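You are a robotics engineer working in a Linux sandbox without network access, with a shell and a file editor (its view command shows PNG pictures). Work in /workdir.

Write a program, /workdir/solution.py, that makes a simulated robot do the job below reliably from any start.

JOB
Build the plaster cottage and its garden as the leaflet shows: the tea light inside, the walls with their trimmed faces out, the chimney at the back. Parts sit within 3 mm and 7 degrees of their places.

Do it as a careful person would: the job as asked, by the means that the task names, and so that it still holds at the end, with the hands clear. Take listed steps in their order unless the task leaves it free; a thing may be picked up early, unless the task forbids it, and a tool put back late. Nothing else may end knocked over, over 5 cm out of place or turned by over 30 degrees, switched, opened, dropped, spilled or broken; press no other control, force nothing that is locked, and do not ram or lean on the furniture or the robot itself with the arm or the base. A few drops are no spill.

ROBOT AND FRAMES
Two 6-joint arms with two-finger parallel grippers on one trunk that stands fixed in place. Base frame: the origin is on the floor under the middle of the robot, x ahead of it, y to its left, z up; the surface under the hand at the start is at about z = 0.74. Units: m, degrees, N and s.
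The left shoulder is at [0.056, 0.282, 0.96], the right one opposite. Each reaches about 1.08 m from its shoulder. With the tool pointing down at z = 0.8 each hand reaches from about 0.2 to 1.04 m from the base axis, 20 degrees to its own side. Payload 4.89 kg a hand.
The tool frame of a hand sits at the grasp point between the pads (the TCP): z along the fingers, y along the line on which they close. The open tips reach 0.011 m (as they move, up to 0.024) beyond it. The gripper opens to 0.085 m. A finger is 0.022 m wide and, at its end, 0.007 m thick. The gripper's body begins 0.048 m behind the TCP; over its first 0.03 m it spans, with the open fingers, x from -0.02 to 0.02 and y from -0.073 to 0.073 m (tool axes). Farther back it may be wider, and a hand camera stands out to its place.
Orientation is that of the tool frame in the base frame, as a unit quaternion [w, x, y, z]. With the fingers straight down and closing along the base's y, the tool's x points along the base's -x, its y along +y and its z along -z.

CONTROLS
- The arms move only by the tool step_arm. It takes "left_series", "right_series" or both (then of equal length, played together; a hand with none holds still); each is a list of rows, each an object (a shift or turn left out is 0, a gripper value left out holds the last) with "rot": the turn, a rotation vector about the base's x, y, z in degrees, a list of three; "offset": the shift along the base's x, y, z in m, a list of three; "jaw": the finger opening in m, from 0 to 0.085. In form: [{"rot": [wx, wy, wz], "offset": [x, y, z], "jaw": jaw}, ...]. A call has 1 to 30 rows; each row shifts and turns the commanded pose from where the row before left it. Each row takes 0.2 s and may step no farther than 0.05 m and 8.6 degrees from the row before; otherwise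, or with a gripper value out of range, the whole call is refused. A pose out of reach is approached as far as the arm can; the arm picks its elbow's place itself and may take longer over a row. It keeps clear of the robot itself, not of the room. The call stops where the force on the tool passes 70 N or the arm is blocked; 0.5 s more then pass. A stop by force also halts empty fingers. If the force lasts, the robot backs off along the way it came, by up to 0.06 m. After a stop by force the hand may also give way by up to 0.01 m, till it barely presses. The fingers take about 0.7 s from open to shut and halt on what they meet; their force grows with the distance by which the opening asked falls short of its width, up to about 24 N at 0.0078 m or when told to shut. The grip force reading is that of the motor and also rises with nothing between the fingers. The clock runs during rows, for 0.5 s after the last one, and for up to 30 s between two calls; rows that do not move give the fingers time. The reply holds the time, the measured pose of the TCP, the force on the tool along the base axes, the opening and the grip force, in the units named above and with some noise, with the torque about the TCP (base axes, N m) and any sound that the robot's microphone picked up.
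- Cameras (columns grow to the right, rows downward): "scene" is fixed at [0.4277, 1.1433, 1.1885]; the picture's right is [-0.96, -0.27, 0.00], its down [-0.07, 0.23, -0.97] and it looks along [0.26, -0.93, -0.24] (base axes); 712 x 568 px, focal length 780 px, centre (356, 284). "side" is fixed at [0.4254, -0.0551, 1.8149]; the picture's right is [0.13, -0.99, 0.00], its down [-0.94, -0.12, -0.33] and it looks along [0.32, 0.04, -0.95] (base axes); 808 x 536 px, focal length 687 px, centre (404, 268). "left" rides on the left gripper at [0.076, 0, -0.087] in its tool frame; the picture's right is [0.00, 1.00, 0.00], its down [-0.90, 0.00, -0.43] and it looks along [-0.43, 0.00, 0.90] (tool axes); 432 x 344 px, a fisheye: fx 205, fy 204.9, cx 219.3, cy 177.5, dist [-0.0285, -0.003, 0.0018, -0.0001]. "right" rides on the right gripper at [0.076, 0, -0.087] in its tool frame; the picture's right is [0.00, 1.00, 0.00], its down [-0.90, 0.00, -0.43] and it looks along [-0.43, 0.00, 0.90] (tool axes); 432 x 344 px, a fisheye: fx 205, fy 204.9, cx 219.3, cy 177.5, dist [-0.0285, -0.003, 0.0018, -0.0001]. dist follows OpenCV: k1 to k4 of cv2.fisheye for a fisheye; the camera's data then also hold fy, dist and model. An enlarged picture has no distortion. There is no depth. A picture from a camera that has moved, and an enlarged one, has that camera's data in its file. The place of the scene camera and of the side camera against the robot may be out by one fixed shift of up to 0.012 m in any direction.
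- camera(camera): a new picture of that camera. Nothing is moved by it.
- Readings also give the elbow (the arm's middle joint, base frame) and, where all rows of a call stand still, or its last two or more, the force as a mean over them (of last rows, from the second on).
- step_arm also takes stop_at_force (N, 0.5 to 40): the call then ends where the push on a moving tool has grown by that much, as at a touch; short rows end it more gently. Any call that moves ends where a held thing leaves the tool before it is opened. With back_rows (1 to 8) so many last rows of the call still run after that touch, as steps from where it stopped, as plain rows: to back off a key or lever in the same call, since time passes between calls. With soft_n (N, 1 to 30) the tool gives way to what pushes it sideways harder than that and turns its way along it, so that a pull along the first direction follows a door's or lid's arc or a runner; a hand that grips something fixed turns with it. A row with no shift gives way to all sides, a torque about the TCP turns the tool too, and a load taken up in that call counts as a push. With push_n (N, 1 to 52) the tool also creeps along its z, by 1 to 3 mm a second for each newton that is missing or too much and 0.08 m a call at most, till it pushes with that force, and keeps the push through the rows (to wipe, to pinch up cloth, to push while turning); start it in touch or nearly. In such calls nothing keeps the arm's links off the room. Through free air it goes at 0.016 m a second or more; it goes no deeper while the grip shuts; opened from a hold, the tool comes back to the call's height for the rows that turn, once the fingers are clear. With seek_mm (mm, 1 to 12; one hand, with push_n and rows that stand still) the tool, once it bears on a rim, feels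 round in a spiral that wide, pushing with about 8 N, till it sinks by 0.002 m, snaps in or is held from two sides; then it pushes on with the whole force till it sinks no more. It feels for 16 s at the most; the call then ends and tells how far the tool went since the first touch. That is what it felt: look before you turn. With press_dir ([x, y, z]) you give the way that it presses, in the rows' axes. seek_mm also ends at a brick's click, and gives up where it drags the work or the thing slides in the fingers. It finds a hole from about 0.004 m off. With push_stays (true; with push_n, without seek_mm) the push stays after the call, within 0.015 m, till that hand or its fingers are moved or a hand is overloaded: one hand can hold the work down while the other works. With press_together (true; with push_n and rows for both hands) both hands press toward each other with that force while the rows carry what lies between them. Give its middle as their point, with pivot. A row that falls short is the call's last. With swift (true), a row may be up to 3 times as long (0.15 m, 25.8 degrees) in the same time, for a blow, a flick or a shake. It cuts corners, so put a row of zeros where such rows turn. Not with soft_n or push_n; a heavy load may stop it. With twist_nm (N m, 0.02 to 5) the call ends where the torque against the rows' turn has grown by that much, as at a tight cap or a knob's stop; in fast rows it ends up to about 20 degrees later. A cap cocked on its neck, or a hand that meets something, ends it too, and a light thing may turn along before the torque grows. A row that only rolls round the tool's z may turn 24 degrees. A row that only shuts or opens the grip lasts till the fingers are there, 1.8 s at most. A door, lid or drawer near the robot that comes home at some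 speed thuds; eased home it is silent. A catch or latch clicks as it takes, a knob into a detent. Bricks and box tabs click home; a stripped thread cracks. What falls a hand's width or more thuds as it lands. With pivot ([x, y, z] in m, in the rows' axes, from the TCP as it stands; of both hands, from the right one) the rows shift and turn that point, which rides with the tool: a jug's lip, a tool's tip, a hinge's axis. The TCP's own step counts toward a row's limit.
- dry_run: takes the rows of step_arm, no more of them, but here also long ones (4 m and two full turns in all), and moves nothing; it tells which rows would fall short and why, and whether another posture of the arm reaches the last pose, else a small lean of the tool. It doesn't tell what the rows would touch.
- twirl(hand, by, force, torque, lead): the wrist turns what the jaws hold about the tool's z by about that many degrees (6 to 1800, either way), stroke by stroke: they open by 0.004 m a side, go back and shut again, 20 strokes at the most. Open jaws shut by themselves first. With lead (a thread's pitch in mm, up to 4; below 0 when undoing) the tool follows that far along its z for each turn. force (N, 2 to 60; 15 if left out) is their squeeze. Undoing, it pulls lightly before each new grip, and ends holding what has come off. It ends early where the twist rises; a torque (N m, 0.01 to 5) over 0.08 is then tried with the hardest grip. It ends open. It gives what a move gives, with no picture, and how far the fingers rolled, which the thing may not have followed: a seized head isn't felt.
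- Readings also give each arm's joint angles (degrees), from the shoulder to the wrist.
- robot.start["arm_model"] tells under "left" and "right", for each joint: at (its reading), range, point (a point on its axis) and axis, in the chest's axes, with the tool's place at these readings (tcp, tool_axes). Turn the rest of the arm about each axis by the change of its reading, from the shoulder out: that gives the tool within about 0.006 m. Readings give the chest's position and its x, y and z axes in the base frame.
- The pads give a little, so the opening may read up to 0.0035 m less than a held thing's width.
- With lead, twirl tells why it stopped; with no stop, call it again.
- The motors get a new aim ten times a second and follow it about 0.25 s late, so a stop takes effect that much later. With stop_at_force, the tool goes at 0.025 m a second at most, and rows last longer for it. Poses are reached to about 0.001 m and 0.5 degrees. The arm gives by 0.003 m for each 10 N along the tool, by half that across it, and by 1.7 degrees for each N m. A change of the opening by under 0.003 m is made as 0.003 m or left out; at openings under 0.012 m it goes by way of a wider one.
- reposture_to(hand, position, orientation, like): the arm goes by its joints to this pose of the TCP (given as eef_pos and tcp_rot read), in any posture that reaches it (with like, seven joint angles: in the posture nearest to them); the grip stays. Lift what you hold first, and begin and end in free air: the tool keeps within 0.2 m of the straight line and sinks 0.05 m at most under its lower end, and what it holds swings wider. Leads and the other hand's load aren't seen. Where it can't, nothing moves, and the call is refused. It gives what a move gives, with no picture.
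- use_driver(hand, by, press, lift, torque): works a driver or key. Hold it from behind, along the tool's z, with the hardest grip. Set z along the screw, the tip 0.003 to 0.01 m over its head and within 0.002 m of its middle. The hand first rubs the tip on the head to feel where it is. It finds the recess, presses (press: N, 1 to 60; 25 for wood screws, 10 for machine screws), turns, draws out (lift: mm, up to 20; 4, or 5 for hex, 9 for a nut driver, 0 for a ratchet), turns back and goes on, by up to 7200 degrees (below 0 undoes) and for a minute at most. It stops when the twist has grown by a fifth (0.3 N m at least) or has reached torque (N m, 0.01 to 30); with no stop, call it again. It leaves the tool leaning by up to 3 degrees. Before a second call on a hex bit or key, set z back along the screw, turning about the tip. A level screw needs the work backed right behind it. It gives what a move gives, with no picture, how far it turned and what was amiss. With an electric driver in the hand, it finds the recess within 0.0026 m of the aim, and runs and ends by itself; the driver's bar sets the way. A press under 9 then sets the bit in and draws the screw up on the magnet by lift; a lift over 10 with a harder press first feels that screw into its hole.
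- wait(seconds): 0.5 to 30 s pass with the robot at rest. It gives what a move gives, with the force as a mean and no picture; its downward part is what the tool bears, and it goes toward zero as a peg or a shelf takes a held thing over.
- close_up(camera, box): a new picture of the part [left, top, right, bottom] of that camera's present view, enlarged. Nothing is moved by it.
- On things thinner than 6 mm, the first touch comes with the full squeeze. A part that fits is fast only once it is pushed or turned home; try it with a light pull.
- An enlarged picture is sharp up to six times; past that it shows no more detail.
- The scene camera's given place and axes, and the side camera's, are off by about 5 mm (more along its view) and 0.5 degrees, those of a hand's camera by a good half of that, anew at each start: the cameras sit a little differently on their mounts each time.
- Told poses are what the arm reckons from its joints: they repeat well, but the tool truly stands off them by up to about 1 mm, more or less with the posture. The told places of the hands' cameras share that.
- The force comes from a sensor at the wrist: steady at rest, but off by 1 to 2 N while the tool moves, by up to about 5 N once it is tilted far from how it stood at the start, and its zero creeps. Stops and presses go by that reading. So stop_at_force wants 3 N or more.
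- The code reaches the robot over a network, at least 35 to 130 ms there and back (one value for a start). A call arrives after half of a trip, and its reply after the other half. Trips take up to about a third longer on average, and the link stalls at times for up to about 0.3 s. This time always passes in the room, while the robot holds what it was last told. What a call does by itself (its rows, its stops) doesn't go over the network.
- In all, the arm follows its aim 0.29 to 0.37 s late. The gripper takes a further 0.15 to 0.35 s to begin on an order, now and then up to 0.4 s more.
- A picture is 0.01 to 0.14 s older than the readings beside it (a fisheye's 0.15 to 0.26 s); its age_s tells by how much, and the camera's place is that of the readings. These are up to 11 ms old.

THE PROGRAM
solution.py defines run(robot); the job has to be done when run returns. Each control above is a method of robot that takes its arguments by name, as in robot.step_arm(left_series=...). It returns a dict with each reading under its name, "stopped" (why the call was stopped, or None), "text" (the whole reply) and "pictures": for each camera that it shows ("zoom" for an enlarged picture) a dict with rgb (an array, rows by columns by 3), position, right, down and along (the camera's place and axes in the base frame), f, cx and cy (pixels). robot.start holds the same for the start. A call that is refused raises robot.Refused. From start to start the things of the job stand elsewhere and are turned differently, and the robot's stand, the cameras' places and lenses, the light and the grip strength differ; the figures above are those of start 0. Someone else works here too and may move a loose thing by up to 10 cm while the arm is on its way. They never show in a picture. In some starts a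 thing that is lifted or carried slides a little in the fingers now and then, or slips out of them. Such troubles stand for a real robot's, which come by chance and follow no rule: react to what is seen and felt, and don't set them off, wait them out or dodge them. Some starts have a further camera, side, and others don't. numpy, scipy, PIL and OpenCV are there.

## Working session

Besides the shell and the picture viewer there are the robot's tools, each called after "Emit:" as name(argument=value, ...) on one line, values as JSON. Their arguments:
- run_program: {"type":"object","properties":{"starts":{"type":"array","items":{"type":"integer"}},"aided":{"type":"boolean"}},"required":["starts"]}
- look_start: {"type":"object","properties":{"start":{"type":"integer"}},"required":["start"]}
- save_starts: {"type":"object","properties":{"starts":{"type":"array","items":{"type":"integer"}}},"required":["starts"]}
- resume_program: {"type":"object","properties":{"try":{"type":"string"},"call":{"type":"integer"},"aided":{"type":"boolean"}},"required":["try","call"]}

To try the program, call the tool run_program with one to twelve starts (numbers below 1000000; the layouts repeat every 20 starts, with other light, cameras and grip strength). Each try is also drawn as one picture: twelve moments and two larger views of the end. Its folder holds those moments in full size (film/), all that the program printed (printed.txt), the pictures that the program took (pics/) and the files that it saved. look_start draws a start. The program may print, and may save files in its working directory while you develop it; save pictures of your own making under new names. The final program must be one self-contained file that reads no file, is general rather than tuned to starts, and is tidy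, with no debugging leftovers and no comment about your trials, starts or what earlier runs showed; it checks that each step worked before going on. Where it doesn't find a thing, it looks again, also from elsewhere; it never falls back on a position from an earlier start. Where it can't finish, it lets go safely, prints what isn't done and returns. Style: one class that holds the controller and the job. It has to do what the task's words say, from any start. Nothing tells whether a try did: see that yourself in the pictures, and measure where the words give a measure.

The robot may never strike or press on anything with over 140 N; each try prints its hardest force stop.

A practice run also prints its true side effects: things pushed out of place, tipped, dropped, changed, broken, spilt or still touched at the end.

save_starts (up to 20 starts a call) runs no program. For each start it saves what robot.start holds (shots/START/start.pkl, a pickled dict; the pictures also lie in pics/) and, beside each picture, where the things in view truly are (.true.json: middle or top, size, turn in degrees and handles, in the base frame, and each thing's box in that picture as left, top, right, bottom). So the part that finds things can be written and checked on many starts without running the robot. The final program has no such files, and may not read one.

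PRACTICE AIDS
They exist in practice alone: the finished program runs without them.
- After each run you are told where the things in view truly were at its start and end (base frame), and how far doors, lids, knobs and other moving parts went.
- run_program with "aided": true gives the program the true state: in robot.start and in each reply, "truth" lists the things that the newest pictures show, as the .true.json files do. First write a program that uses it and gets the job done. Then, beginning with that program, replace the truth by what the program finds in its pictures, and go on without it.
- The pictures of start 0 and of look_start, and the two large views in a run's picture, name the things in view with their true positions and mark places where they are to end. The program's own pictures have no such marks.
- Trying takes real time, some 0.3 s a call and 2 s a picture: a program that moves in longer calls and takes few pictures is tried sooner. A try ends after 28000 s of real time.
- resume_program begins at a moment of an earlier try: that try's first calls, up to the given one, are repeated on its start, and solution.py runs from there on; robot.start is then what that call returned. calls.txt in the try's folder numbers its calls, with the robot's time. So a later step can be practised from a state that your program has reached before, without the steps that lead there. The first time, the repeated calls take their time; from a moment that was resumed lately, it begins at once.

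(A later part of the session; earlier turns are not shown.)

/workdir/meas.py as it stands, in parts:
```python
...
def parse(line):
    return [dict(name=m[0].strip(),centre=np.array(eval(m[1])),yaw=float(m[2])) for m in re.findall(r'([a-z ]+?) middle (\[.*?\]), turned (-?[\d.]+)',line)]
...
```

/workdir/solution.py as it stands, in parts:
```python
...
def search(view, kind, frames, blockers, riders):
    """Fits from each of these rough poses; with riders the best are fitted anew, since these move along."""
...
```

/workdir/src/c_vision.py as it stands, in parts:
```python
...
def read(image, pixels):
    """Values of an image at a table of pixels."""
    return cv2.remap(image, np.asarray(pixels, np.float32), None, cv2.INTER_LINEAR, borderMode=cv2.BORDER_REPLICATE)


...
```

```bash
cd /workdir && cat src/c_vision.py; python3 - <<'E'
import ast,re
s=open('solution.py').read(); t=ast.parse(s)
names=[]
for n in ast.walk(t):
    if isinstance(n,(ast.FunctionDef,ast.ClassDef)): names.append(n.name)
for n in t.body:
    if isinstance(n,ast.Assign):
        for x in ast.walk(n.targets[0]):
            if isinstance(x,ast.Name): names.append(x.id)
    if isinstance(n,(ast.Import,ast.ImportFrom)):
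        names+=[(a.asname or a.name) for a in n.names]
print('unused:',[n for n in names if len(re.findall(r'\b'+n+r'\b',s))<2])
print('classes:',[n.name for n in ast.walk(t) if isinstance(n,ast.ClassDef)])
print([l for l in s.splitlines() if re.search(r'\bopen\(|truth|pickle|imwrite|imread|np\.(load|save)|sleep|print\(',l)])
E
```

```text
# ---------------------------------------------------------------- pictures

# Hue (from, to, in degrees) and least saturation of each colour, once the table is made grey.
HUES = {"green": (88, 135, 0.22), "pale green": (60, 140, 0.10), "leaf": (112, 165, 0.30), "lime": (58, 94, 0.45),
        "red": (-22, 19, 0.42), "rust": (-22, 31, 0.35), "amber": (22, 58, 0.28), "wood": (18, 66, 0.13),
        "cream": (25, 84, 0.13), "blue": (185, 240, 0.25)}


def make_view(picture, mount, balance):
    """A picture with its camera's pose; mount corrects the told pose and balance the colour cast."""
    told = np.eye(4)
    told[:3, :3] = Rotation.from_matrix(np.c_[picture["right"], picture["down"], picture["along"]]).as_matrix()
    told[:3, 3] = picture["position"]
    rgb = np.asarray(picture["rgb"], np.float32) * np.asarray(balance, np.float32)
    tones = cv2.GaussianBlur(rgb @ np.float32([[0.3, 1.0, 0.4], [0.5, -1.0, 0.4], [0.2, 0.0, -0.8]]), (0, 0), 0.8)
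    slopes = [cv2.Scharr(tones, cv2.CV_32F, *order, scale=1 / 32) for order in ((1, 0), (0, 1))]
    grain = float(np.median(length(np.dstack(slopes))))
    return Record(rgb=rgb, told=told, camera=told @ mount, slopes=slopes, grain=max(grain, 0.35), masks={},
                  hsv=cv2.cvtColor(cv2.GaussianBlur(rgb, (0, 0), 0.8), cv2.COLOR_RGB2HSV),
                  size=np.array(rgb.shape[1::-1]), focal=np.array([picture["f"], picture.get("fy", picture["f"])]),
                  centre=np.array([picture["cx"], picture["cy"]]) - 0.5,
                  bend=np.array(picture["dist"]) if picture.get("model") == "fisheye" else None)


def bent(angles, bend):
    return angles * np.polyval([*bend[::-1], 1], angles ** 2)


def project(view, points):
    local = carry(invert(view.camera), points)
    if view.bend is None:
        flat = local[..., :2] / np.maximum(local[..., 2:], 1e-4)
    else:
        flat = unit(local[..., :2]) * bent(np.arctan2(length(local[..., :2]), local[..., 2]), view.bend)[..., None]
    return flat * view.focal + view.centre


def rays(view, pixels):
    flat = (np.asarray(pixels, float) - view.centre) / view.focal
    if view.bend is None:
        angles = np.arctan(length(flat))
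    else:
        angles = length(flat)
        for _ in range(8):
            angles = angles + length(flat) - bent(angles, view.bend)
    local = np.concatenate([unit(flat) * np.sin(angles)[..., None], np.cos(angles)[..., None]], -1)
    return local @ view.camera[:3, :3].T


def on_level(view, pixels, height):
    """Where the rays of the pixels meet a level plane."""
    ways = rays(view, pixels)
    return view.camera[:3, 3] + ways * ((height - view.camera[2, 3]) / np.minimum(ways[..., 2:], -1e-3))


def in_view(view, pixels, border=2):
    return ((pixels > border) & (pixels < view.size - 1 - border)).all(axis=-1)


def read(image, pixels):
    """Values of an image at a table of pixels."""
    return cv2.remap(image, np.asarray(pixels, np.float32), None, cv2.INTER_LINEAR, borderMode=cv2.BORDER_REPLICATE)


def colour_mask(view, colour):
    """From 0 to 1, how well each pixel has the colour."""
    if colour not in view.masks:
        hue, saturation, value = cv2.split(view.hsv)
        if colour.startswith("not "):
            mask = 1 - colour_mask(view, colour[4:])
        elif colour == "dark":
            mask = np.clip((0.55 - value / cv2.dilate(value, np.ones((3, 3)), iterations=20)) / 0.15, 0, 1)
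        elif colour == "grey":
            mask = np.clip((0.30 - saturation) / 0.08, 0, 1) * np.clip((value - 55) / 20, 0, 1)
        else:
            low, high, least = HUES[colour]
            if colour == "cream":
                least = least * np.clip((260 - value) / 70, 0.35, 1)  # it pales in strong light
            inside = (high - low) / 2 - np.abs(wrap(hue - (low + high) / 2, 360))
            mask = np.clip(inside / 6 + 0.5, 0, 1) * np.clip((saturation / least - 0.75) * 2, 0, 1) * (value > 25)
        view.masks[colour] = mask.astype(np.float32)
    return view.masks[colour]


def covered(eye, points, planes, margin):
    """Which points a convex piece, grown by the margin, hides from the eye."""
    at_point = points @ planes[:, :3].T + planes[:, 3] - margin
    change = (eye - points) @ planes[:, :3].T
    crossing = -at_point / np.where(np.abs(change) < 1e-9, 1e-9, change)
    enter = np.where(change < -1e-9, crossing, 0).max(axis=1)
    leave = np.where(change >= -1e-9, crossing, 1).min(axis=1)
    return enter < np.minimum(leave, 1)


def hidden(eye, points, blockers):
    """Which points lie behind a blocker (pose, solid, margin)."""
    behind, ways = np.zeros(len(points), bool), unit(points - eye)
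    for frame, solid, margin in blockers:
        centres = carry(frame, solid.centres) - eye
        close = length(centres) ** 2 - np.maximum(ways @ centres.T, 0) ** 2 < (solid.radii + 2 * abs(margin)) ** 2
        back = invert(frame)
        for k in np.flatnonzero(close.any(axis=0)):
            chosen = np.flatnonzero(close[:, k] & ~behind)
            behind[chosen] = covered(carry(back, eye), carry(back, points[chosen]), solid.planes[k], margin)
    return behind


def unhidden(view, points, blockers):
    """Which points are in the picture, behind neither the fingers nor a blocker."""
    return in_view(view, project(view, points)) & ~hidden(view.camera[:3, 3], points, (view.fingers, *blockers))


def colour_tally(view, marks, frames, blockers=()):
    """For each colour of a shape's marks and each pose: how many spots lie on that colour, and how many are seen."""
    frames = np.asarray(frames)
    tally = []
    for colour, rows in marks.items():
        if len(rows):
            points = rows[:, :3] @ frames[:, :3, :3].transpose(0, 2, 1) + frames[:, None, :3, 3]
            normals = rows[:, 3:] @ frames[:, :3, :3].transpose(0, 2, 1)
            seen = (unit(view.camera[:3, 3] - points) * normals).sum(axis=-1) > 0.15
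            seen[seen] = unhidden(view, points[seen], blockers)
            hits = read(colour_mask(view, colour), project(view, points)) * seen
            tally.append([hits.sum(axis=1), seen.sum(axis=1)])
    return np.swapaxes(tally, 0, 1)


# ---------------------------------------------------------------- fitting a shape to the edges in a picture

INDEPENDENT_SAMPLES = 30
USUAL_SLIDE = np.array([0.4 * MM, 2.6 * MM, 1.0 * DEG])


def visible_edges(view, shape, frame, blockers, wanted=True):
    """The shape's edge samples that the view shows: their points, pixels and normals in the picture."""
    toward = unit(carry(invert(frame), view.camera[:3, 3]) - shape.points)
    first, second = (toward * shape.first).sum(axis=1), (toward * shape.second).sum(axis=1)
    chosen = np.flatnonzero(np.where(shape.outline_only, first * second < 0, np.maximum(first, second) > 0.03) & wanted)
    own = [(frame, shape.solid, -0.1 * MM)] if len(shape.pieces) > 1 else []
    chosen = chosen[unhidden(view, carry(frame, shape.points[chosen]), [*own, *blockers])]
    points = carry(frame, shape.points[chosen])
    pixels = project(view, points)
    along = project(view, points + shape.directions[chosen] @ frame[:3, :3].T * MM) - pixels
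    scale = view.focal[0] * MM / length(points - view.camera[:3, 3])
    keep = length(along) > 0.25 * scale
    return points[keep], pixels[keep], unit(along[keep])[:, ::-1] * [1, -1]


def edge_peaks(view, pixels, normals, reach):
    """Offsets and strengths (0 to 1) of the picture's edges along each normal, one column for each pixel step."""
    steps = np.arange(-reach - 3, reach + 4)
    at = pixels[:, None] + steps[None, :, None] * normals[:, None]
    beside = normals[:, None, ::-1] * [1.5, -1.5]
    dx, dy = (sum(read(slope, at + k * beside) for k in (-1, 0, 1)) / 3 for slope in view.slopes)
    nx, ny = normals[:, None, :1], normals[:, None, 1:]
    across, along = length(dx * nx + dy * ny), length(dy * nx - dx * ny)
    before, here, after = across[:, 2:-4], across[:, 3:-3], across[:, 4:-2]
    sharp = here - np.minimum(across[:, :-6], across[:, 6:]) - view.grain
    peak = (here >= before) & (here > after) & (here > 2 * along[:, 3:-3]) & (sharp > 0) & in_view(view, at[:, 3:-3])
    offsets = steps[3:-3] + 0.5 * (before - after) / np.minimum(before - 2 * here + after, -1e-6) * peak
    return offsets, np.where(peak, sharp / (np.abs(sharp) + 3 * view.grain), 0)


def motion(view, points, pixels, normals, pivot):
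    """Pixels by which each edge sample moves across its edge, for each shift and turn in the pivot's axes."""
    axes = pivot[:3, :3].T
    ways = [*axes] + [np.cross(axis, points - pivot[:3, 3]) for axis in axes]
    moved = np.stack([project(view, points + 1e-5 * way) for way in ways], axis=1)
    return ((moved - pixels[:, None]) * normals[:, None]).sum(axis=2) / 1e-5


def nearest_peaks(offsets, strengths, expected, width):
    """For each sample the offset of its likeliest edge, and a weight that fades with the distance."""
    weights = strengths * np.exp(-0.5 * ((offsets - expected[:, None]) / width) ** 2)
    best = weights.argmax(axis=1)[:, None]
    return np.take_along_axis(offsets, best, 1)[:, 0], np.take_along_axis(weights, best, 1)[:, 0]


def best_step(moves, target, weights, prior, change):
    """The step that best moves the samples to their targets, while the prior keeps the whole change small."""
    return np.linalg.solve((moves.T * weights) @ moves + prior, (moves.T * weights) @ target - prior @ change)


def best_guess(offsets, strengths, moves, spans):
    """Of many changes within the spans, the one that lays most samples on edges."""
    count = min(5000, 25 ** len(spans))
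    guesses = np.random.default_rng(0).uniform(-1, 1, (count, len(spans))) * spans
    guesses[0] = 0
    width = max(1.0, 0.7 * float(np.sqrt(((moves * spans) ** 2).sum(axis=1).mean())) / count ** (1 / len(spans)))
    reach = offsets.shape[1] // 2
    worth = np.zeros_like(strengths)
    for step in range(-int(2.5 * width) - 1, int(2.5 * width) + 2):
        worth = np.maximum(worth, np.roll(strengths, step, axis=1) * np.exp(-0.5 * (step / width) ** 2))
    columns = np.clip(np.rint(guesses @ moves.T).astype(int) + reach, 0, 2 * reach)
    scores = worth[np.arange(len(moves)), columns].mean(axis=1) * (1 - 0.03 * ((guesses / spans) ** 2).mean(axis=1))
    return guesses[scores.argmax()], width


def fit(views, shape, start, spans, blockers=(), pivot=None):
    """The pose near start at which the shape's edges lie on those in the views.

    spans gives how far it may shift and turn along the pivot's axes (upright through the shape if left out);
    a span of 0 locks that freedom. share tells how much of the visible edge was found.
    """
    spans = np.array(spans, float)
    free = spans > 0
    pivot = pose(carry(start, shape.middle)) if pivot is None else pivot
    change = np.zeros(6)
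    found = Record(pose=start)
    for scope in (1, 0.3, 0, 0):
        edges = [(view, *visible_edges(view, shape, found.pose, blockers)) for view in views]
        edges = [entry for entry in edges if len(entry[1]) >= 12]
        if not edges:
            return Record(pose=start, share=0.0, count=0, change=np.zeros(6))
        moves = np.vstack([motion(*entry, pivot @ pose(change[:3])) for entry in edges])[:, free]
        reach = int(min(80, np.percentile(np.abs(moves) @ spans[free], 90) * scope)) + 4
        peaks = [edge_peaks(view, pixels, normals, reach) for view, _, pixels, normals in edges]
        offsets, strengths = np.concatenate(peaks, axis=1)
        step, width = np.zeros(free.sum()), 1.0
        if scope:
            step, width = best_guess(offsets, strengths, moves, spans[free] * scope)
        prior = np.diag((2 / spans[free]) ** 2) * len(moves) / INDEPENDENT_SAMPLES
        for width in (1.5 * width, width, max(0.9, width / 2), max(0.9, width / 2)):
            target, weights = nearest_peaks(offsets, strengths, moves @ step, width)
            step = best_step(moves, target, weights, prior, change[free])
        change[free] += step
        target, weights = nearest_peaks(offsets, strengths, moves @ step, 1.5)
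        found = Record(pose=pivot @ pose(change[:3], change[3:]) @ invert(pivot) @ start, change=change,
                       share=float(np.minimum(weights / 0.5, 1).mean()), count=len(moves))
    return found


def steps_along(profile):
    """Places and strengths (0 to 1) of the sharp steps in a row of colours."""
    slope = length(np.gradient(cv2.GaussianBlur(np.log(profile + 15), (1, 0), 0, sigmaY=0.8), axis=0))
    before, here, after = slope[2:-4], slope[3:-3], slope[4:-2]
    sharp = here - np.maximum(np.minimum(slope[:-6], slope[6:]), np.median(slope))
    peaks = np.flatnonzero((here >= before) & (here > after) & (sharp > 0.35 * here))
    places = peaks + 3 + 0.5 * (before - after)[peaks] / (before - 2 * here + after)[peaks]
    return places, sharp[peaks] / (sharp[peaks] + 0.012)


def fit_edge_on(view, shape, start, pads):
    """The pose of a panel that may have slid and turned between the pads, seen edge on.

    Its corners show as steps in the colours along its edge, and no other step may lie between them.
    """
    middles = (np.abs(shape.directions[:, 1]) > 0.9) & (np.abs(shape.points[:, 1]) < 0.1 * MM)
    corners = carry(invert(pads), visible_edges(view, shape, start, (), middles)[0])
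    eye = carry(invert(pads), view.camera[:3, 3]) * [1, 0, 1]

    def bearings(changes):
        dx, dz, turn = changes.T[..., None]
        x, z = corners[:, 0], corners[:, 2]
        return np.arctan2(x * np.cos(turn) + z * np.sin(turn) + dx - eye[0],
                          z * np.cos(turn) - x * np.sin(turn) + dz - eye[2]) * view.focal[0]

    if len(corners) < 2:
        return Record(pose=start, share=0.0, change=np.zeros(3))
    corners = corners[np.argsort(bearings(np.zeros(3)))]
    known = bearings(np.zeros(3))
    line = np.arange(known[0] - 0.25 * view.focal[0], known[-1] + 0.25 * view.focal[0])
    ways = np.c_[np.sin(line / view.focal[0]), 0 * line, np.cos(line / view.focal[0])]
    distances = np.interp(line, known, length(corners - eye))
    strip = eye + (distances[:, None] * ways)[:, None] + box([0], np.linspace(-2.2, 2.2, 11), [0]) * MM
    places, strengths = steps_along(read(view.rgb, project(view, carry(pads, strip))).mean(axis=1))
    places += line[0]
    fine = np.arange(line[0], line[-1], 0.25)
    worth = (strengths * np.exp(-0.5 * ((fine[:, None] - places) / 1.3) ** 2)).max(axis=1, initial=0)
    passed = np.r_[0, np.cumsum(strengths ** 2)]
    changes = box(np.linspace(-6, 6, 31), np.linspace(-4, 20, 61), np.linspace(-12, 12, 61)) * [MM, MM, DEG]
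    at = np.sort(bearings(changes), axis=1)
    strays = passed[np.searchsorted(places, at[:, 1:] - 3)] - passed[np.searchsorted(places, at[:, :-1] + 3)]
    scores = (np.interp(at, fine, worth).sum(axis=1) - 0.7 * np.maximum(strays, 0).sum(axis=1)
              - 0.16 * length(changes / USUAL_SLIDE))
    change = changes[scores.argmax()]
    for _ in range(3):
        at = bearings(change)
        moves = (bearings(change + np.eye(3) * 1e-6) - at).T / 1e-6
        target, weights = nearest_peaks(np.r_[places, 0] - at[:, None], np.r_[strengths, 0], np.zeros(len(at)), 1.5)
        change = change + best_step(moves, target, weights, np.diag(0.25 / USUAL_SLIDE ** 2), change)
    return Record(pose=pads @ pose((change[0], 0, change[1]), (0, change[2], 0)) @ invert(pads) @ start, change=change,
                  share=float(np.minimum(weights / 0.5, 1).mean()))


def calibrate(views, shape, frame, mount, table, blockers):
    """The camera's true seat on its hand, and the shape's pose, from several views of it standing on the table."""
    prior = np.diag(1 / np.array([3 * MM] * 3 + [0.4 * DEG] * 3 + [0.05, 0.05, 1.0 * MM, 1e-6, 1e-6, 0.2]) ** 2)
    sightings = []
    for view in views:
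        view.camera = view.told @ mount
        seen = fit([view], shape, frame, [9 * MM, 9 * MM, 5 * MM, 0, 0, 2 * DEG], blockers).pose
        seen = fit([view], shape, seen, [1.5 * MM, 1.5 * MM, 3 * MM, DEG, DEG, DEG / 2], blockers)
        if seen.share > 0.4:
            points, pixels, normals = visible_edges(view, shape, seen.pose, blockers)
            target, weights = nearest_peaks(*edge_peaks(view, pixels, normals, 4), np.zeros(len(points)), 1.0)
            goal = pixels + normals * target[:, None]
            sightings.append((view, carry(invert(seen.pose), points), goal, normals, weights))
    for _ in range(4 if sightings else 0):
        known = np.r_[mount[:3, 3], turn_between(np.eye(4), mount),
                      0, 0, frame[2, 3] - table, np.cross(UP, frame[:3, 2])[:2], 0]
        matrix, side = prior.copy(), -prior @ known
        for view, local, goal, normals, weights in sightings:
            view.camera = view.told @ mount
            points = carry(frame, local)
            pixels = project(view, points)
            moves = np.c_[-motion(view, points, pixels, normals, view.camera),
                          motion(view, points, pixels, normals, pose(frame[:3, 3]))]
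            weights = weights * 150 / weights.sum()
            matrix += (moves.T * weights) @ moves
            side += (moves.T * weights) @ ((goal - pixels) * normals).sum(axis=1)
        step = np.linalg.solve(matrix, side)
        mount = mount @ pose(step[:3], step[3:6])
        frame = pose(frame[:3, 3] + step[6:9], step[9:]) @ pose(-frame[:3, 3]) @ frame
    return mount, frame


def colour_balance(view, table, tint):
    """Gains for red, green and blue that give the table its usual tint."""
    pixels = project(view, box(np.linspace(0.58, 1.0, 22), np.linspace(-0.55, 0.55, 56), [table]))
    colours = read(view.rgb, pixels[in_view(view, pixels, 30)][None])[0]
    colours = colours[(colours.min(axis=1) > 50) & (colours.max(axis=1) < 250)]
    if len(colours) < 50:
        return np.ones(3)
    return tint / np.median(colours / colours[:, 1:2], axis=0)
unused: ['run', '__init__']
classes: ['CottageBuilder']
['                print(f"{name}: {setback}")', '            print(f"parking: {setback}")', '        print("Not done: " + ", ".join(missing) if missing else "The cottage and its garden are built.")']
```

Emit:
run_program(starts=[173,175,176,177,178,179,180,181,182,190], aided=false)

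```text
start 173: the program ran to its end; ended at 621 s after 363 calls; force stops 0; side effects: none; picture: runs/057_start173/film.png
truly, at the start (base frame, m): garden base middle [0.788, -0.072, 0.748], turned 118.0 degrees; door gable middle [0.733, 0.312, 0.797], turned -72.0 degrees; heart gable middle [0.768, 0.206, 0.797], turned -72.0 degrees; window wall middle [0.672, 0.292, 0.776], turned -72.0 degrees; picket fence middle [0.61, 0.272, 0.768], turned -72.0 degrees; window wall middle [0.707, 0.185, 0.776], turned -72.0 degrees; picket fence middle [0.645, 0.165, 0.768], turned -72.0 degrees; cottage roof middle [0.952, -0.312, 0.78], turned -160.0 degrees; chimney middle [0.778, -0.362, 0.754], turned -14.0 degrees; battery tea light middle [0.609, 0.011, 0.758], turned -51.0 degrees; garden tree middle [0.611, -0.272, 0.772], turned 170.0 degrees; garden tree middle [0.632, -0.349, 0.772], turned -79.0 degrees; toadstool middle [0.586, -0.17, 0.758], turned 50.0 degrees; pond frog middle [0.78, -0.256, 0.746], turned 63.0 degrees; panel rack middle [0.689, 0.239, 0.748], turned -72.0 degrees; gift bow cast middle [0.677, 0.521, 0.746], turned -75.0 degrees
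truly, at the end (base frame, m): garden base middle [0.788, -0.072, 0.748], turned 118.0 degrees; door gable middle [0.799, -0.066, 0.798], turned 118.0 degrees; heart gable middle [0.726, -0.103, 0.798], turned -62.0 degrees; window wall middle [0.747, -0.054, 0.776], turned -152.0 degrees; picket fence middle [0.826, 0.006, 0.768], turned 117.0 degrees; window wall middle [0.78, -0.116, 0.776], turned 29.0 degrees; picket fence middle [0.873, -0.086, 0.768], turned 117.0 degrees; cottage roof middle [0.764, -0.084, 0.835], turned 117.0 degrees; chimney middle [0.733, -0.099, 0.879], turned 28.0 degrees; battery tea light middle [0.763, -0.084, 0.765], turned -54.0 degrees; garden tree middle [0.782, -0.172, 0.78], turned -87.0 degrees; garden tree middle [0.702, -0.019, 0.78], turned -128.0 degrees; toadstool middle [0.844, -0.132, 0.766], turned 152.0 degrees; pond frog middle [0.769, 0.007, 0.758], turned 115.0 degrees
The cottage and its garden are built.

start 175: the program ran to its end; ended at 628 s after 378 calls; force stops 0; side effects: none; picture: runs/057_start175/film.png
truly, at the start (base frame, m): garden base middle [0.82, -0.072, 0.748], turned -87.0 degrees; door gable middle [0.871, 0.241, 0.797], turned -102.0 degrees; heart gable middle [0.849, 0.131, 0.797], turned -102.0 degrees; window wall middle [0.808, 0.254, 0.776], turned -102.0 degrees; picket fence middle [0.744, 0.267, 0.768], turned -102.0 degrees; window wall middle [0.785, 0.144, 0.776], turned -102.0 degrees; picket fence middle [0.721, 0.157, 0.768], turned -102.0 degrees; cottage roof middle [0.854, -0.277, 0.78], turned -163.0 degrees; chimney middle [0.953, -0.407, 0.754], turned 46.0 degrees; battery tea light middle [0.673, -0.037, 0.758], turned 57.0 degrees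; garden tree middle [0.656, -0.119, 0.772], turned -59.0 degrees; garden tree middle [0.687, -0.243, 0.772], turned 179.0 degrees; toadstool middle [0.652, 0.081, 0.758], turned 45.0 degrees; pond frog middle [0.735, -0.356, 0.746], turned 45.0 degrees; gift bow cast middle [0.727, 0.521, 0.746], turned -75.0 degrees; panel rack middle [0.796, 0.199, 0.748], turned -102.0 degrees
truly, at the end (base frame, m): garden base middle [0.82, -0.072, 0.748], turned -87.0 degrees; door gable middle [0.808, -0.072, 0.797], turned -87.0 degrees; heart gable middle [0.888, -0.068, 0.797], turned 94.0 degrees; window wall middle [0.846, -0.035, 0.776], turned -176.0 degrees; picket fence middle [0.753, -0.129, 0.768], turned -87.0 degrees; window wall middle [0.851, -0.105, 0.776], turned 3.0 degrees; picket fence middle [0.748, -0.024, 0.768], turned -87.0 degrees; cottage roof middle [0.849, -0.07, 0.835], turned -87.0 degrees; chimney middle [0.883, -0.067, 0.879], turned 93.0 degrees; battery tea light middle [0.848, -0.07, 0.765], turned 61.0 degrees; garden tree middle [0.868, 0.018, 0.78], turned -100.0 degrees; garden tree middle [0.878, -0.155, 0.78], turned -102.0 degrees; toadstool middle [0.793, 0.007, 0.766], turned -74.0 degrees; pond frog middle [0.807, -0.15, 0.758], turned -89.0 degrees
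The cottage and its garden are built.

start 176: the program ran to its end; ended at 698 s after 413 calls; force stops 0; side effects: none; picture: runs/057_start176/film.png
truly, at the start (base frame, m): garden base middle [0.776, -0.105, 0.748], turned -90.0 degrees; door gable middle [0.784, 0.204, 0.797], turned -101.0 degrees; heart gable middle [0.762, 0.095, 0.797], turned -101.0 degrees; window wall middle [0.72, 0.217, 0.776], turned -101.0 degrees; picket fence middle [0.656, 0.23, 0.768], turned -101.0 degrees; window wall middle [0.699, 0.107, 0.776], turned -101.0 degrees; picket fence middle [0.635, 0.12, 0.768], turned -101.0 degrees; cottage roof middle [0.774, -0.398, 0.78], turned -43.0 degrees; chimney middle [0.798, -0.524, 0.754], turned 135.0 degrees; battery tea light middle [0.615, 0.005, 0.758], turned 95.0 degrees; garden tree middle [0.595, -0.447, 0.772], turned -100.0 degrees; garden tree middle [0.699, -0.279, 0.772], turned -81.0 degrees; toadstool middle [0.648, -0.333, 0.758], turned -95.0 degrees; pond frog middle [0.571, -0.118, 0.746], turned -40.0 degrees; panel rack middle [0.709, 0.162, 0.748], turned -101.0 degrees; gift bow cast middle [0.627, 0.471, 0.746], turned -75.0 degrees
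truly, at the end (base frame, m): garden base middle [0.776, -0.105, 0.748], turned -90.0 degrees; door gable middle [0.763, -0.105, 0.797], turned -90.0 degrees; heart gable middle [0.844, -0.105, 0.797], turned 90.0 degrees; window wall middle [0.804, -0.07, 0.776], turned 180.0 degrees; picket fence middle [0.706, -0.157, 0.768], turned -90.0 degrees; window wall middle [0.803, -0.14, 0.776], turned 0.0 degrees; picket fence middle [0.706, -0.054, 0.768], turned -90.0 degrees; cottage roof middle [0.803, -0.105, 0.835], turned -90.0 degrees; chimney middle [0.838, -0.105, 0.878], turned 179.0 degrees; battery tea light middle [0.803, -0.104, 0.765], turned 80.0 degrees; garden tree middle [0.828, -0.018, 0.78], turned -160.0 degrees; garden tree middle [0.828, -0.191, 0.78], turned -7.0 degrees; toadstool middle [0.754, -0.024, 0.766], turned 174.0 degrees; pond frog middle [0.757, -0.182, 0.758], turned -91.0 degrees; gift bow cast middle [0.627, 0.471, 0.746], turned -75.0 degrees; gift butterfly cast middle [0.627, 0.56, 0.746], turned -110.0 degrees
The cottage and its garden are built.

start 177: the program ran to its end; ended at 606 s after 346 calls; force stops 0; side effects: none; picture: runs/057_start177/film.png
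truly, at the start (base frame, m): garden base middle [0.693, -0.237, 0.748], turned -84.0 degrees; door gable middle [0.652, 0.177, 0.797], turned -77.0 degrees; heart gable middle [0.677, 0.068, 0.797], turned -77.0 degrees; window wall middle [0.589, 0.163, 0.776], turned -77.0 degrees; picket fence middle [0.525, 0.149, 0.768], turned -77.0 degrees; window wall middle [0.613, 0.054, 0.776], turned -77.0 degrees; picket fence middle [0.55, 0.039, 0.768], turned -77.0 degrees; cottage roof middle [0.564, -0.641, 0.78], turned 95.0 degrees; chimney middle [0.812, -0.428, 0.754], turned -158.0 degrees; battery tea light middle [0.542, -0.162, 0.758], turned -104.0 degrees; garden tree middle [0.742, -0.449, 0.772], turned 39.0 degrees; garden tree middle [0.672, -0.577, 0.772], turned 15.0 degrees; toadstool middle [0.528, -0.293, 0.758], turned 159.0 degrees; pond frog middle [0.645, -0.454, 0.746], turned -170.0 degrees; panel rack middle [0.601, 0.108, 0.748], turned -77.0 degrees; gift bow cast middle [0.577, 0.371, 0.746], turned -75.0 degrees
truly, at the end (base frame, m): garden base middle [0.692, -0.237, 0.748], turned -84.0 degrees; door gable middle [0.68, -0.238, 0.797], turned -83.0 degrees; heart gable middle [0.759, -0.228, 0.797], turned 97.0 degrees; window wall middle [0.716, -0.198, 0.776], turned -174.0 degrees; picket fence middle [0.616, -0.193, 0.768], turned -83.0 degrees; window wall middle [0.724, -0.268, 0.776], turned 7.0 degrees; picket fence middle [0.628, -0.297, 0.768], turned -84.0 degrees; cottage roof middle [0.719, -0.233, 0.835], turned -84.0 degrees; chimney middle [0.753, -0.229, 0.878], turned -173.0 degrees; battery tea light middle [0.72, -0.233, 0.765], turned -112.0 degrees; garden tree middle [0.753, -0.316, 0.78], turned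 1.0 degrees; garden tree middle [0.734, -0.146, 0.78], turned -23.0 degrees; toadstool middle [0.661, -0.159, 0.766], turned 75.0 degrees; pond frog middle [0.682, -0.316, 0.758], turned -86.0 degrees; mini sanding block middle [0.51, 0.59, 0.748], turned -78.0 degrees; gift butterfly cast middle [0.577, 0.46, 0.746], turned -110.0 degrees
The cottage and its garden are built.

start 178: the program ran to its end; ended at 653 s after 397 calls; force stops 0; side effects: none; picture: runs/057_start178/film.png
truly, at the start (base frame, m): garden base middle [0.758, -0.1, 0.748], turned 89.0 degrees; door gable middle [0.729, 0.226, 0.797], turned -115.0 degrees; heart gable middle [0.682, 0.124, 0.797], turned -115.0 degrees; window wall middle [0.67, 0.253, 0.776], turned -115.0 degrees; picket fence middle [0.611, 0.28, 0.768], turned -115.0 degrees; window wall middle [0.623, 0.151, 0.776], turned -115.0 degrees; picket fence middle [0.564, 0.178, 0.768], turned -115.0 degrees; cottage roof middle [0.691, -0.331, 0.78], turned 118.0 degrees; chimney middle [0.75, -0.468, 0.754], turned 136.0 degrees; battery tea light middle [0.571, 0.015, 0.758], turned -150.0 degrees; garden tree middle [0.568, -0.487, 0.772], turned 141.0 degrees; garden tree middle [0.785, -0.589, 0.772], turned 81.0 degrees; toadstool middle [0.579, -0.074, 0.758], turned 153.0 degrees; pond frog middle [0.568, -0.169, 0.746], turned -161.0 degrees; panel rack middle [0.646, 0.202, 0.748], turned -115.0 degrees; gift bow cast middle [0.627, 0.471, 0.746], turned -75.0 degrees
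truly, at the end (base frame, m): garden base middle [0.759, -0.101, 0.748], turned 89.0 degrees; door gable middle [0.771, -0.101, 0.797], turned 89.0 degrees; heart gable middle [0.691, -0.099, 0.797], turned -91.0 degrees; window wall middle [0.731, -0.066, 0.776], turned 179.0 degrees; picket fence middle [0.83, -0.049, 0.768], turned 89.0 degrees; window wall middle [0.73, -0.135, 0.776], turned -1.0 degrees; picket fence middle [0.828, -0.153, 0.768], turned 89.0 degrees; cottage roof middle [0.731, -0.1, 0.835], turned 89.0 degrees; chimney middle [0.698, -0.1, 0.879], turned 179.0 degrees; battery tea light middle [0.731, -0.099, 0.765], turned -150.0 degrees; garden tree middle [0.706, -0.186, 0.78], turned -115.0 degrees; garden tree middle [0.708, -0.013, 0.78], turned 95.0 degrees; toadstool middle [0.78, -0.181, 0.766], turned -134.0 degrees; pond frog middle [0.78, -0.022, 0.758], turned 87.0 degrees; gift bow cast middle [0.627, 0.471, 0.746], turned -75.0 degrees; gift butterfly cast middle [0.627, 0.56, 0.746], turned -110.0 degrees
The cottage and its garden are built.

start 179: the program ran to its end; ended at 637 s after 385 calls; force stops 0; side effects: none; picture: runs/057_start179/film.png
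truly, at the start (base frame, m): garden base middle [0.774, -0.2, 0.748], turned -10.0 degrees; door gable middle [0.796, 0.196, 0.797], turned -99.0 degrees; heart gable middle [0.778, 0.086, 0.797], turned -99.0 degrees; window wall middle [0.732, 0.206, 0.776], turned -99.0 degrees; picket fence middle [0.668, 0.217, 0.768], turned -99.0 degrees; window wall middle [0.714, 0.096, 0.776], turned -99.0 degrees; picket fence middle [0.65, 0.106, 0.768], turned -99.0 degrees; cottage roof middle [0.826, -0.554, 0.78], turned -105.0 degrees; chimney middle [0.9, -0.426, 0.754], turned 93.0 degrees; battery tea light middle [0.688, -0.041, 0.758], turned -118.0 degrees; garden tree middle [0.846, -0.378, 0.772], turned -152.0 degrees; garden tree middle [0.72, -0.345, 0.772], turned 11.0 degrees; toadstool middle [0.6, -0.389, 0.758], turned 82.0 degrees; pond frog middle [0.852, -0.007, 0.746], turned 16.0 degrees; panel rack middle [0.723, 0.151, 0.748], turned -99.0 degrees; gift bow cast middle [0.677, 0.421, 0.746], turned -75.0 degrees
truly, at the end (base frame, m): garden base middle [0.774, -0.2, 0.748], turned -10.0 degrees; door gable middle [0.773, -0.213, 0.797], turned -9.0 degrees; heart gable middle [0.786, -0.133, 0.797], turned 171.0 degrees; window wall middle [0.814, -0.178, 0.776], turned 81.0 degrees; picket fence middle [0.813, -0.278, 0.768], turned -9.0 degrees; window wall middle [0.745, -0.168, 0.776], turned -99.0 degrees; picket fence middle [0.712, -0.261, 0.768], turned -9.0 degrees; cottage roof middle [0.779, -0.173, 0.834], turned -9.0 degrees; chimney middle [0.785, -0.14, 0.878], turned 81.0 degrees; battery tea light middle [0.778, -0.173, 0.765], turned -128.0 degrees; garden tree middle [0.867, -0.164, 0.78], turned -132.0 degrees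; garden tree middle [0.698, -0.135, 0.78], turned 1.0 degrees; toadstool middle [0.692, -0.209, 0.766], turned 87.0 degrees; pond frog middle [0.848, -0.233, 0.758], turned -11.0 degrees; mini sanding block middle [0.61, 0.64, 0.748], turned -78.0 degrees
The cottage and its garden are built.

start 180: the program ran to its end; ended at 606 s after 363 calls; force stops 0; side effects: none; picture: runs/057_start180/film.png
truly, at the start (base frame, m): garden base middle [0.825, -0.091, 0.748], turned -87.0 degrees; door gable middle [0.822, 0.287, 0.797], turned -61.0 degrees; heart gable middle [0.875, 0.188, 0.797], turned -61.0 degrees; window wall middle [0.765, 0.256, 0.776], turned -61.0 degrees; picket fence middle [0.708, 0.224, 0.768], turned -61.0 degrees; window wall middle [0.818, 0.157, 0.776], turned -61.0 degrees; picket fence middle [0.761, 0.126, 0.768], turned -61.0 degrees; cottage roof middle [0.745, -0.31, 0.78], turned -84.0 degrees; chimney middle [0.971, -0.479, 0.754], turned 64.0 degrees; battery tea light middle [0.667, 0.021, 0.758], turned -141.0 degrees; garden tree middle [0.65, -0.17, 0.772], turned 34.0 degrees; garden tree middle [0.671, -0.455, 0.772], turned -132.0 degrees; toadstool middle [0.626, -0.246, 0.758], turned -36.0 degrees; pond frog middle [0.652, -0.059, 0.746], turned 97.0 degrees; panel rack middle [0.792, 0.206, 0.748], turned -61.0 degrees; gift bow cast middle [0.727, 0.471, 0.746], turned -75.0 degrees
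truly, at the end (base frame, m): garden base middle [0.825, -0.091, 0.748], turned -87.0 degrees; door gable middle [0.812, -0.092, 0.797], turned -88.0 degrees; heart gable middle [0.892, -0.089, 0.797], turned 92.0 degrees; window wall middle [0.851, -0.056, 0.776], turned -177.0 degrees; picket fence middle [0.756, -0.147, 0.768], turned -87.0 degrees; window wall middle [0.853, -0.125, 0.776], turned 2.0 degrees; picket fence middle [0.752, -0.043, 0.768], turned -87.0 degrees; cottage roof middle [0.852, -0.09, 0.834], turned -88.0 degrees; chimney middle [0.886, -0.089, 0.878], turned 93.0 degrees; battery tea light middle [0.852, -0.09, 0.765], turned -153.0 degrees; garden tree middle [0.88, -0.175, 0.78], turned 111.0 degrees; garden tree middle [0.873, -0.003, 0.78], turned -55.0 degrees; toadstool middle [0.799, -0.013, 0.766], turned -123.0 degrees; pond frog middle [0.809, -0.171, 0.758], turned -89.0 degrees
The cottage and its garden are built.

start 181: the program ran to its end; ended at 636 s after 388 calls; force stops 0; side effects: none; picture: runs/057_start181/film.png
truly, at the start (base frame, m): garden base middle [0.868, -0.186, 0.748], turned 96.0 degrees; door gable middle [0.892, 0.119, 0.797], turned -95.0 degrees; heart gable middle [0.882, 0.007, 0.797], turned -95.0 degrees; window wall middle [0.827, 0.124, 0.776], turned -95.0 degrees; picket fence middle [0.762, 0.13, 0.768], turned -95.0 degrees; window wall middle [0.817, 0.013, 0.776], turned -95.0 degrees; picket fence middle [0.752, 0.019, 0.768], turned -95.0 degrees; cottage roof middle [0.876, -0.421, 0.78], turned 4.0 degrees; chimney middle [0.946, -0.525, 0.754], turned -87.0 degrees; battery tea light middle [0.712, -0.134, 0.758], turned -131.0 degrees; garden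 tree middle [0.734, -0.359, 0.772], turned -173.0 degrees; garden tree middle [0.763, -0.523, 0.772], turned 166.0 degrees; toadstool middle [0.682, -0.063, 0.758], turned -173.0 degrees; pond frog middle [0.725, -0.292, 0.746], turned 75.0 degrees; gift bow cast middle [0.727, 0.371, 0.746], turned -75.0 degrees; panel rack middle [0.822, 0.069, 0.748], turned -95.0 degrees
truly, at the end (base frame, m): garden base middle [0.867, -0.184, 0.748], turned 95.0 degrees; door gable middle [0.88, -0.183, 0.797], turned 95.0 degrees; heart gable middle [0.799, -0.191, 0.797], turned -85.0 degrees; window wall middle [0.836, -0.152, 0.776], turned -175.0 degrees; picket fence middle [0.932, -0.126, 0.768], turned 95.0 degrees; window wall middle [0.842, -0.222, 0.776], turned 5.0 degrees; picket fence middle [0.941, -0.229, 0.768], turned 95.0 degrees; cottage roof middle [0.839, -0.187, 0.834], turned 95.0 degrees; chimney middle [0.806, -0.191, 0.878], turned -85.0 degrees; battery tea light middle [0.839, -0.186, 0.765], turned -141.0 degrees; garden tree middle [0.823, -0.274, 0.78], turned -93.0 degrees; garden tree middle [0.807, -0.103, 0.78], turned 110.0 degrees; toadstool middle [0.896, -0.261, 0.766], turned -93.0 degrees; pond frog middle [0.879, -0.104, 0.758], turned 93.0 degrees
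chimney: the chimney isn't where it was
The cottage and its garden are built.

start 182: the program ran to its end; ended at 698 s after 396 calls; force stops 0; side effects: none; picture: runs/057_start182/film.png
truly, at the start (base frame, m): garden base middle [0.756, -0.179, 0.748], turned -76.0 degrees; door gable middle [0.722, 0.157, 0.797], turned -80.0 degrees; heart gable middle [0.741, 0.047, 0.797], turned -80.0 degrees; window wall middle [0.658, 0.146, 0.776], turned -80.0 degrees; picket fence middle [0.594, 0.134, 0.768], turned -80.0 degrees; window wall middle [0.677, 0.036, 0.776], turned -80.0 degrees; picket fence middle [0.613, 0.024, 0.768], turned -80.0 degrees; cottage roof middle [0.687, -0.58, 0.78], turned 108.0 degrees; chimney middle [0.82, -0.483, 0.754], turned 11.0 degrees; battery tea light middle [0.595, -0.108, 0.758], turned -57.0 degrees; garden tree middle [0.886, -0.52, 0.772], turned 88.0 degrees; garden tree middle [0.939, -0.514, 0.772], turned 77.0 degrees; toadstool middle [0.893, -0.449, 0.758], turned -104.0 degrees; pond frog middle [0.598, -0.22, 0.746], turned -32.0 degrees; panel rack middle [0.668, 0.091, 0.748], turned -80.0 degrees; gift bow cast middle [0.677, 0.371, 0.746], turned -75.0 degrees
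truly, at the end (base frame, m): garden base middle [0.755, -0.179, 0.748], turned -77.0 degrees; door gable middle [0.743, -0.181, 0.797], turned -77.0 degrees; heart gable middle [0.822, -0.163, 0.797], turned 103.0 degrees; window wall middle [0.775, -0.138, 0.776], turned -167.0 degrees; picket fence middle [0.676, -0.144, 0.768], turned -77.0 degrees; window wall middle [0.791, -0.206, 0.776], turned 13.0 degrees; picket fence middle [0.699, -0.246, 0.768], turned -77.0 degrees; cottage roof middle [0.783, -0.172, 0.834], turned -77.0 degrees; chimney middle [0.815, -0.164, 0.878], turned 13.0 degrees; battery tea light middle [0.782, -0.172, 0.765], turned -58.0 degrees; garden tree middle [0.787, -0.083, 0.78], turned 41.0 degrees; garden tree middle [0.826, -0.251, 0.78], turned -178.0 degrees; toadstool middle [0.716, -0.105, 0.766], turned 179.0 degrees; pond frog middle [0.756, -0.259, 0.758], turned -79.0 degrees; mini sanding block middle [0.61, 0.59, 0.748], turned -78.0 degrees
left fence: the fence isn't where it was
The cottage and its garden are built.

start 190: the program ran to its end; ended at 635 s after 364 calls; force stops 0; side effects: none; picture: runs/057_start190/film.png
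truly, at the start (base frame, m): garden base middle [0.834, -0.211, 0.748], turned -90.0 degrees; door gable middle [0.9, 0.146, 0.797], turned -104.0 degrees; heart gable middle [0.873, 0.038, 0.797], turned -104.0 degrees; window wall middle [0.837, 0.162, 0.776], turned -104.0 degrees; picket fence middle [0.774, 0.178, 0.768], turned -104.0 degrees; window wall middle [0.81, 0.054, 0.776], turned -104.0 degrees; picket fence middle [0.747, 0.07, 0.768], turned -104.0 degrees; cottage roof middle [0.7, -0.41, 0.78], turned -2.0 degrees; chimney middle [0.844, -0.403, 0.754], turned -58.0 degrees; battery tea light middle [0.649, -0.261, 0.758], turned 170.0 degrees; garden tree middle [0.74, -0.544, 0.772], turned -69.0 degrees; garden tree middle [0.624, -0.535, 0.772], turned -122.0 degrees; toadstool middle [0.638, 0.058, 0.758], turned 94.0 degrees; pond frog middle [0.581, -0.271, 0.746], turned 95.0 degrees; gift bow cast middle [0.677, 0.371, 0.746], turned -75.0 degrees; panel rack middle [0.824, 0.108, 0.748], turned -104.0 degrees
truly, at the end (base frame, m): garden base middle [0.832, -0.211, 0.748], turned -91.0 degrees; door gable middle [0.82, -0.21, 0.797], turned -91.0 degrees; heart gable middle [0.9, -0.211, 0.797], turned 89.0 degrees; window wall middle [0.86, -0.246, 0.776], turned -1.0 degrees; picket fence middle [0.762, -0.262, 0.768], turned -90.0 degrees; window wall middle [0.861, -0.175, 0.776], turned 179.0 degrees; picket fence middle [0.763, -0.157, 0.768], turned -90.0 degrees; cottage roof middle [0.861, -0.21, 0.834], turned -91.0 degrees; chimney middle [0.894, -0.21, 0.878], turned -91.0 degrees; battery tea light middle [0.86, -0.211, 0.765], turned 170.0 degrees; garden tree middle [0.883, -0.298, 0.78], turned 21.0 degrees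; garden tree middle [0.885, -0.125, 0.78], turned -168.0 degrees; toadstool middle [0.811, -0.13, 0.766], turned -27.0 degrees; pond frog middle [0.812, -0.289, 0.758], turned -93.0 degrees; mini sanding block middle [0.61, 0.59, 0.748], turned -78.0 degrees
The cottage and its garden are built.
```

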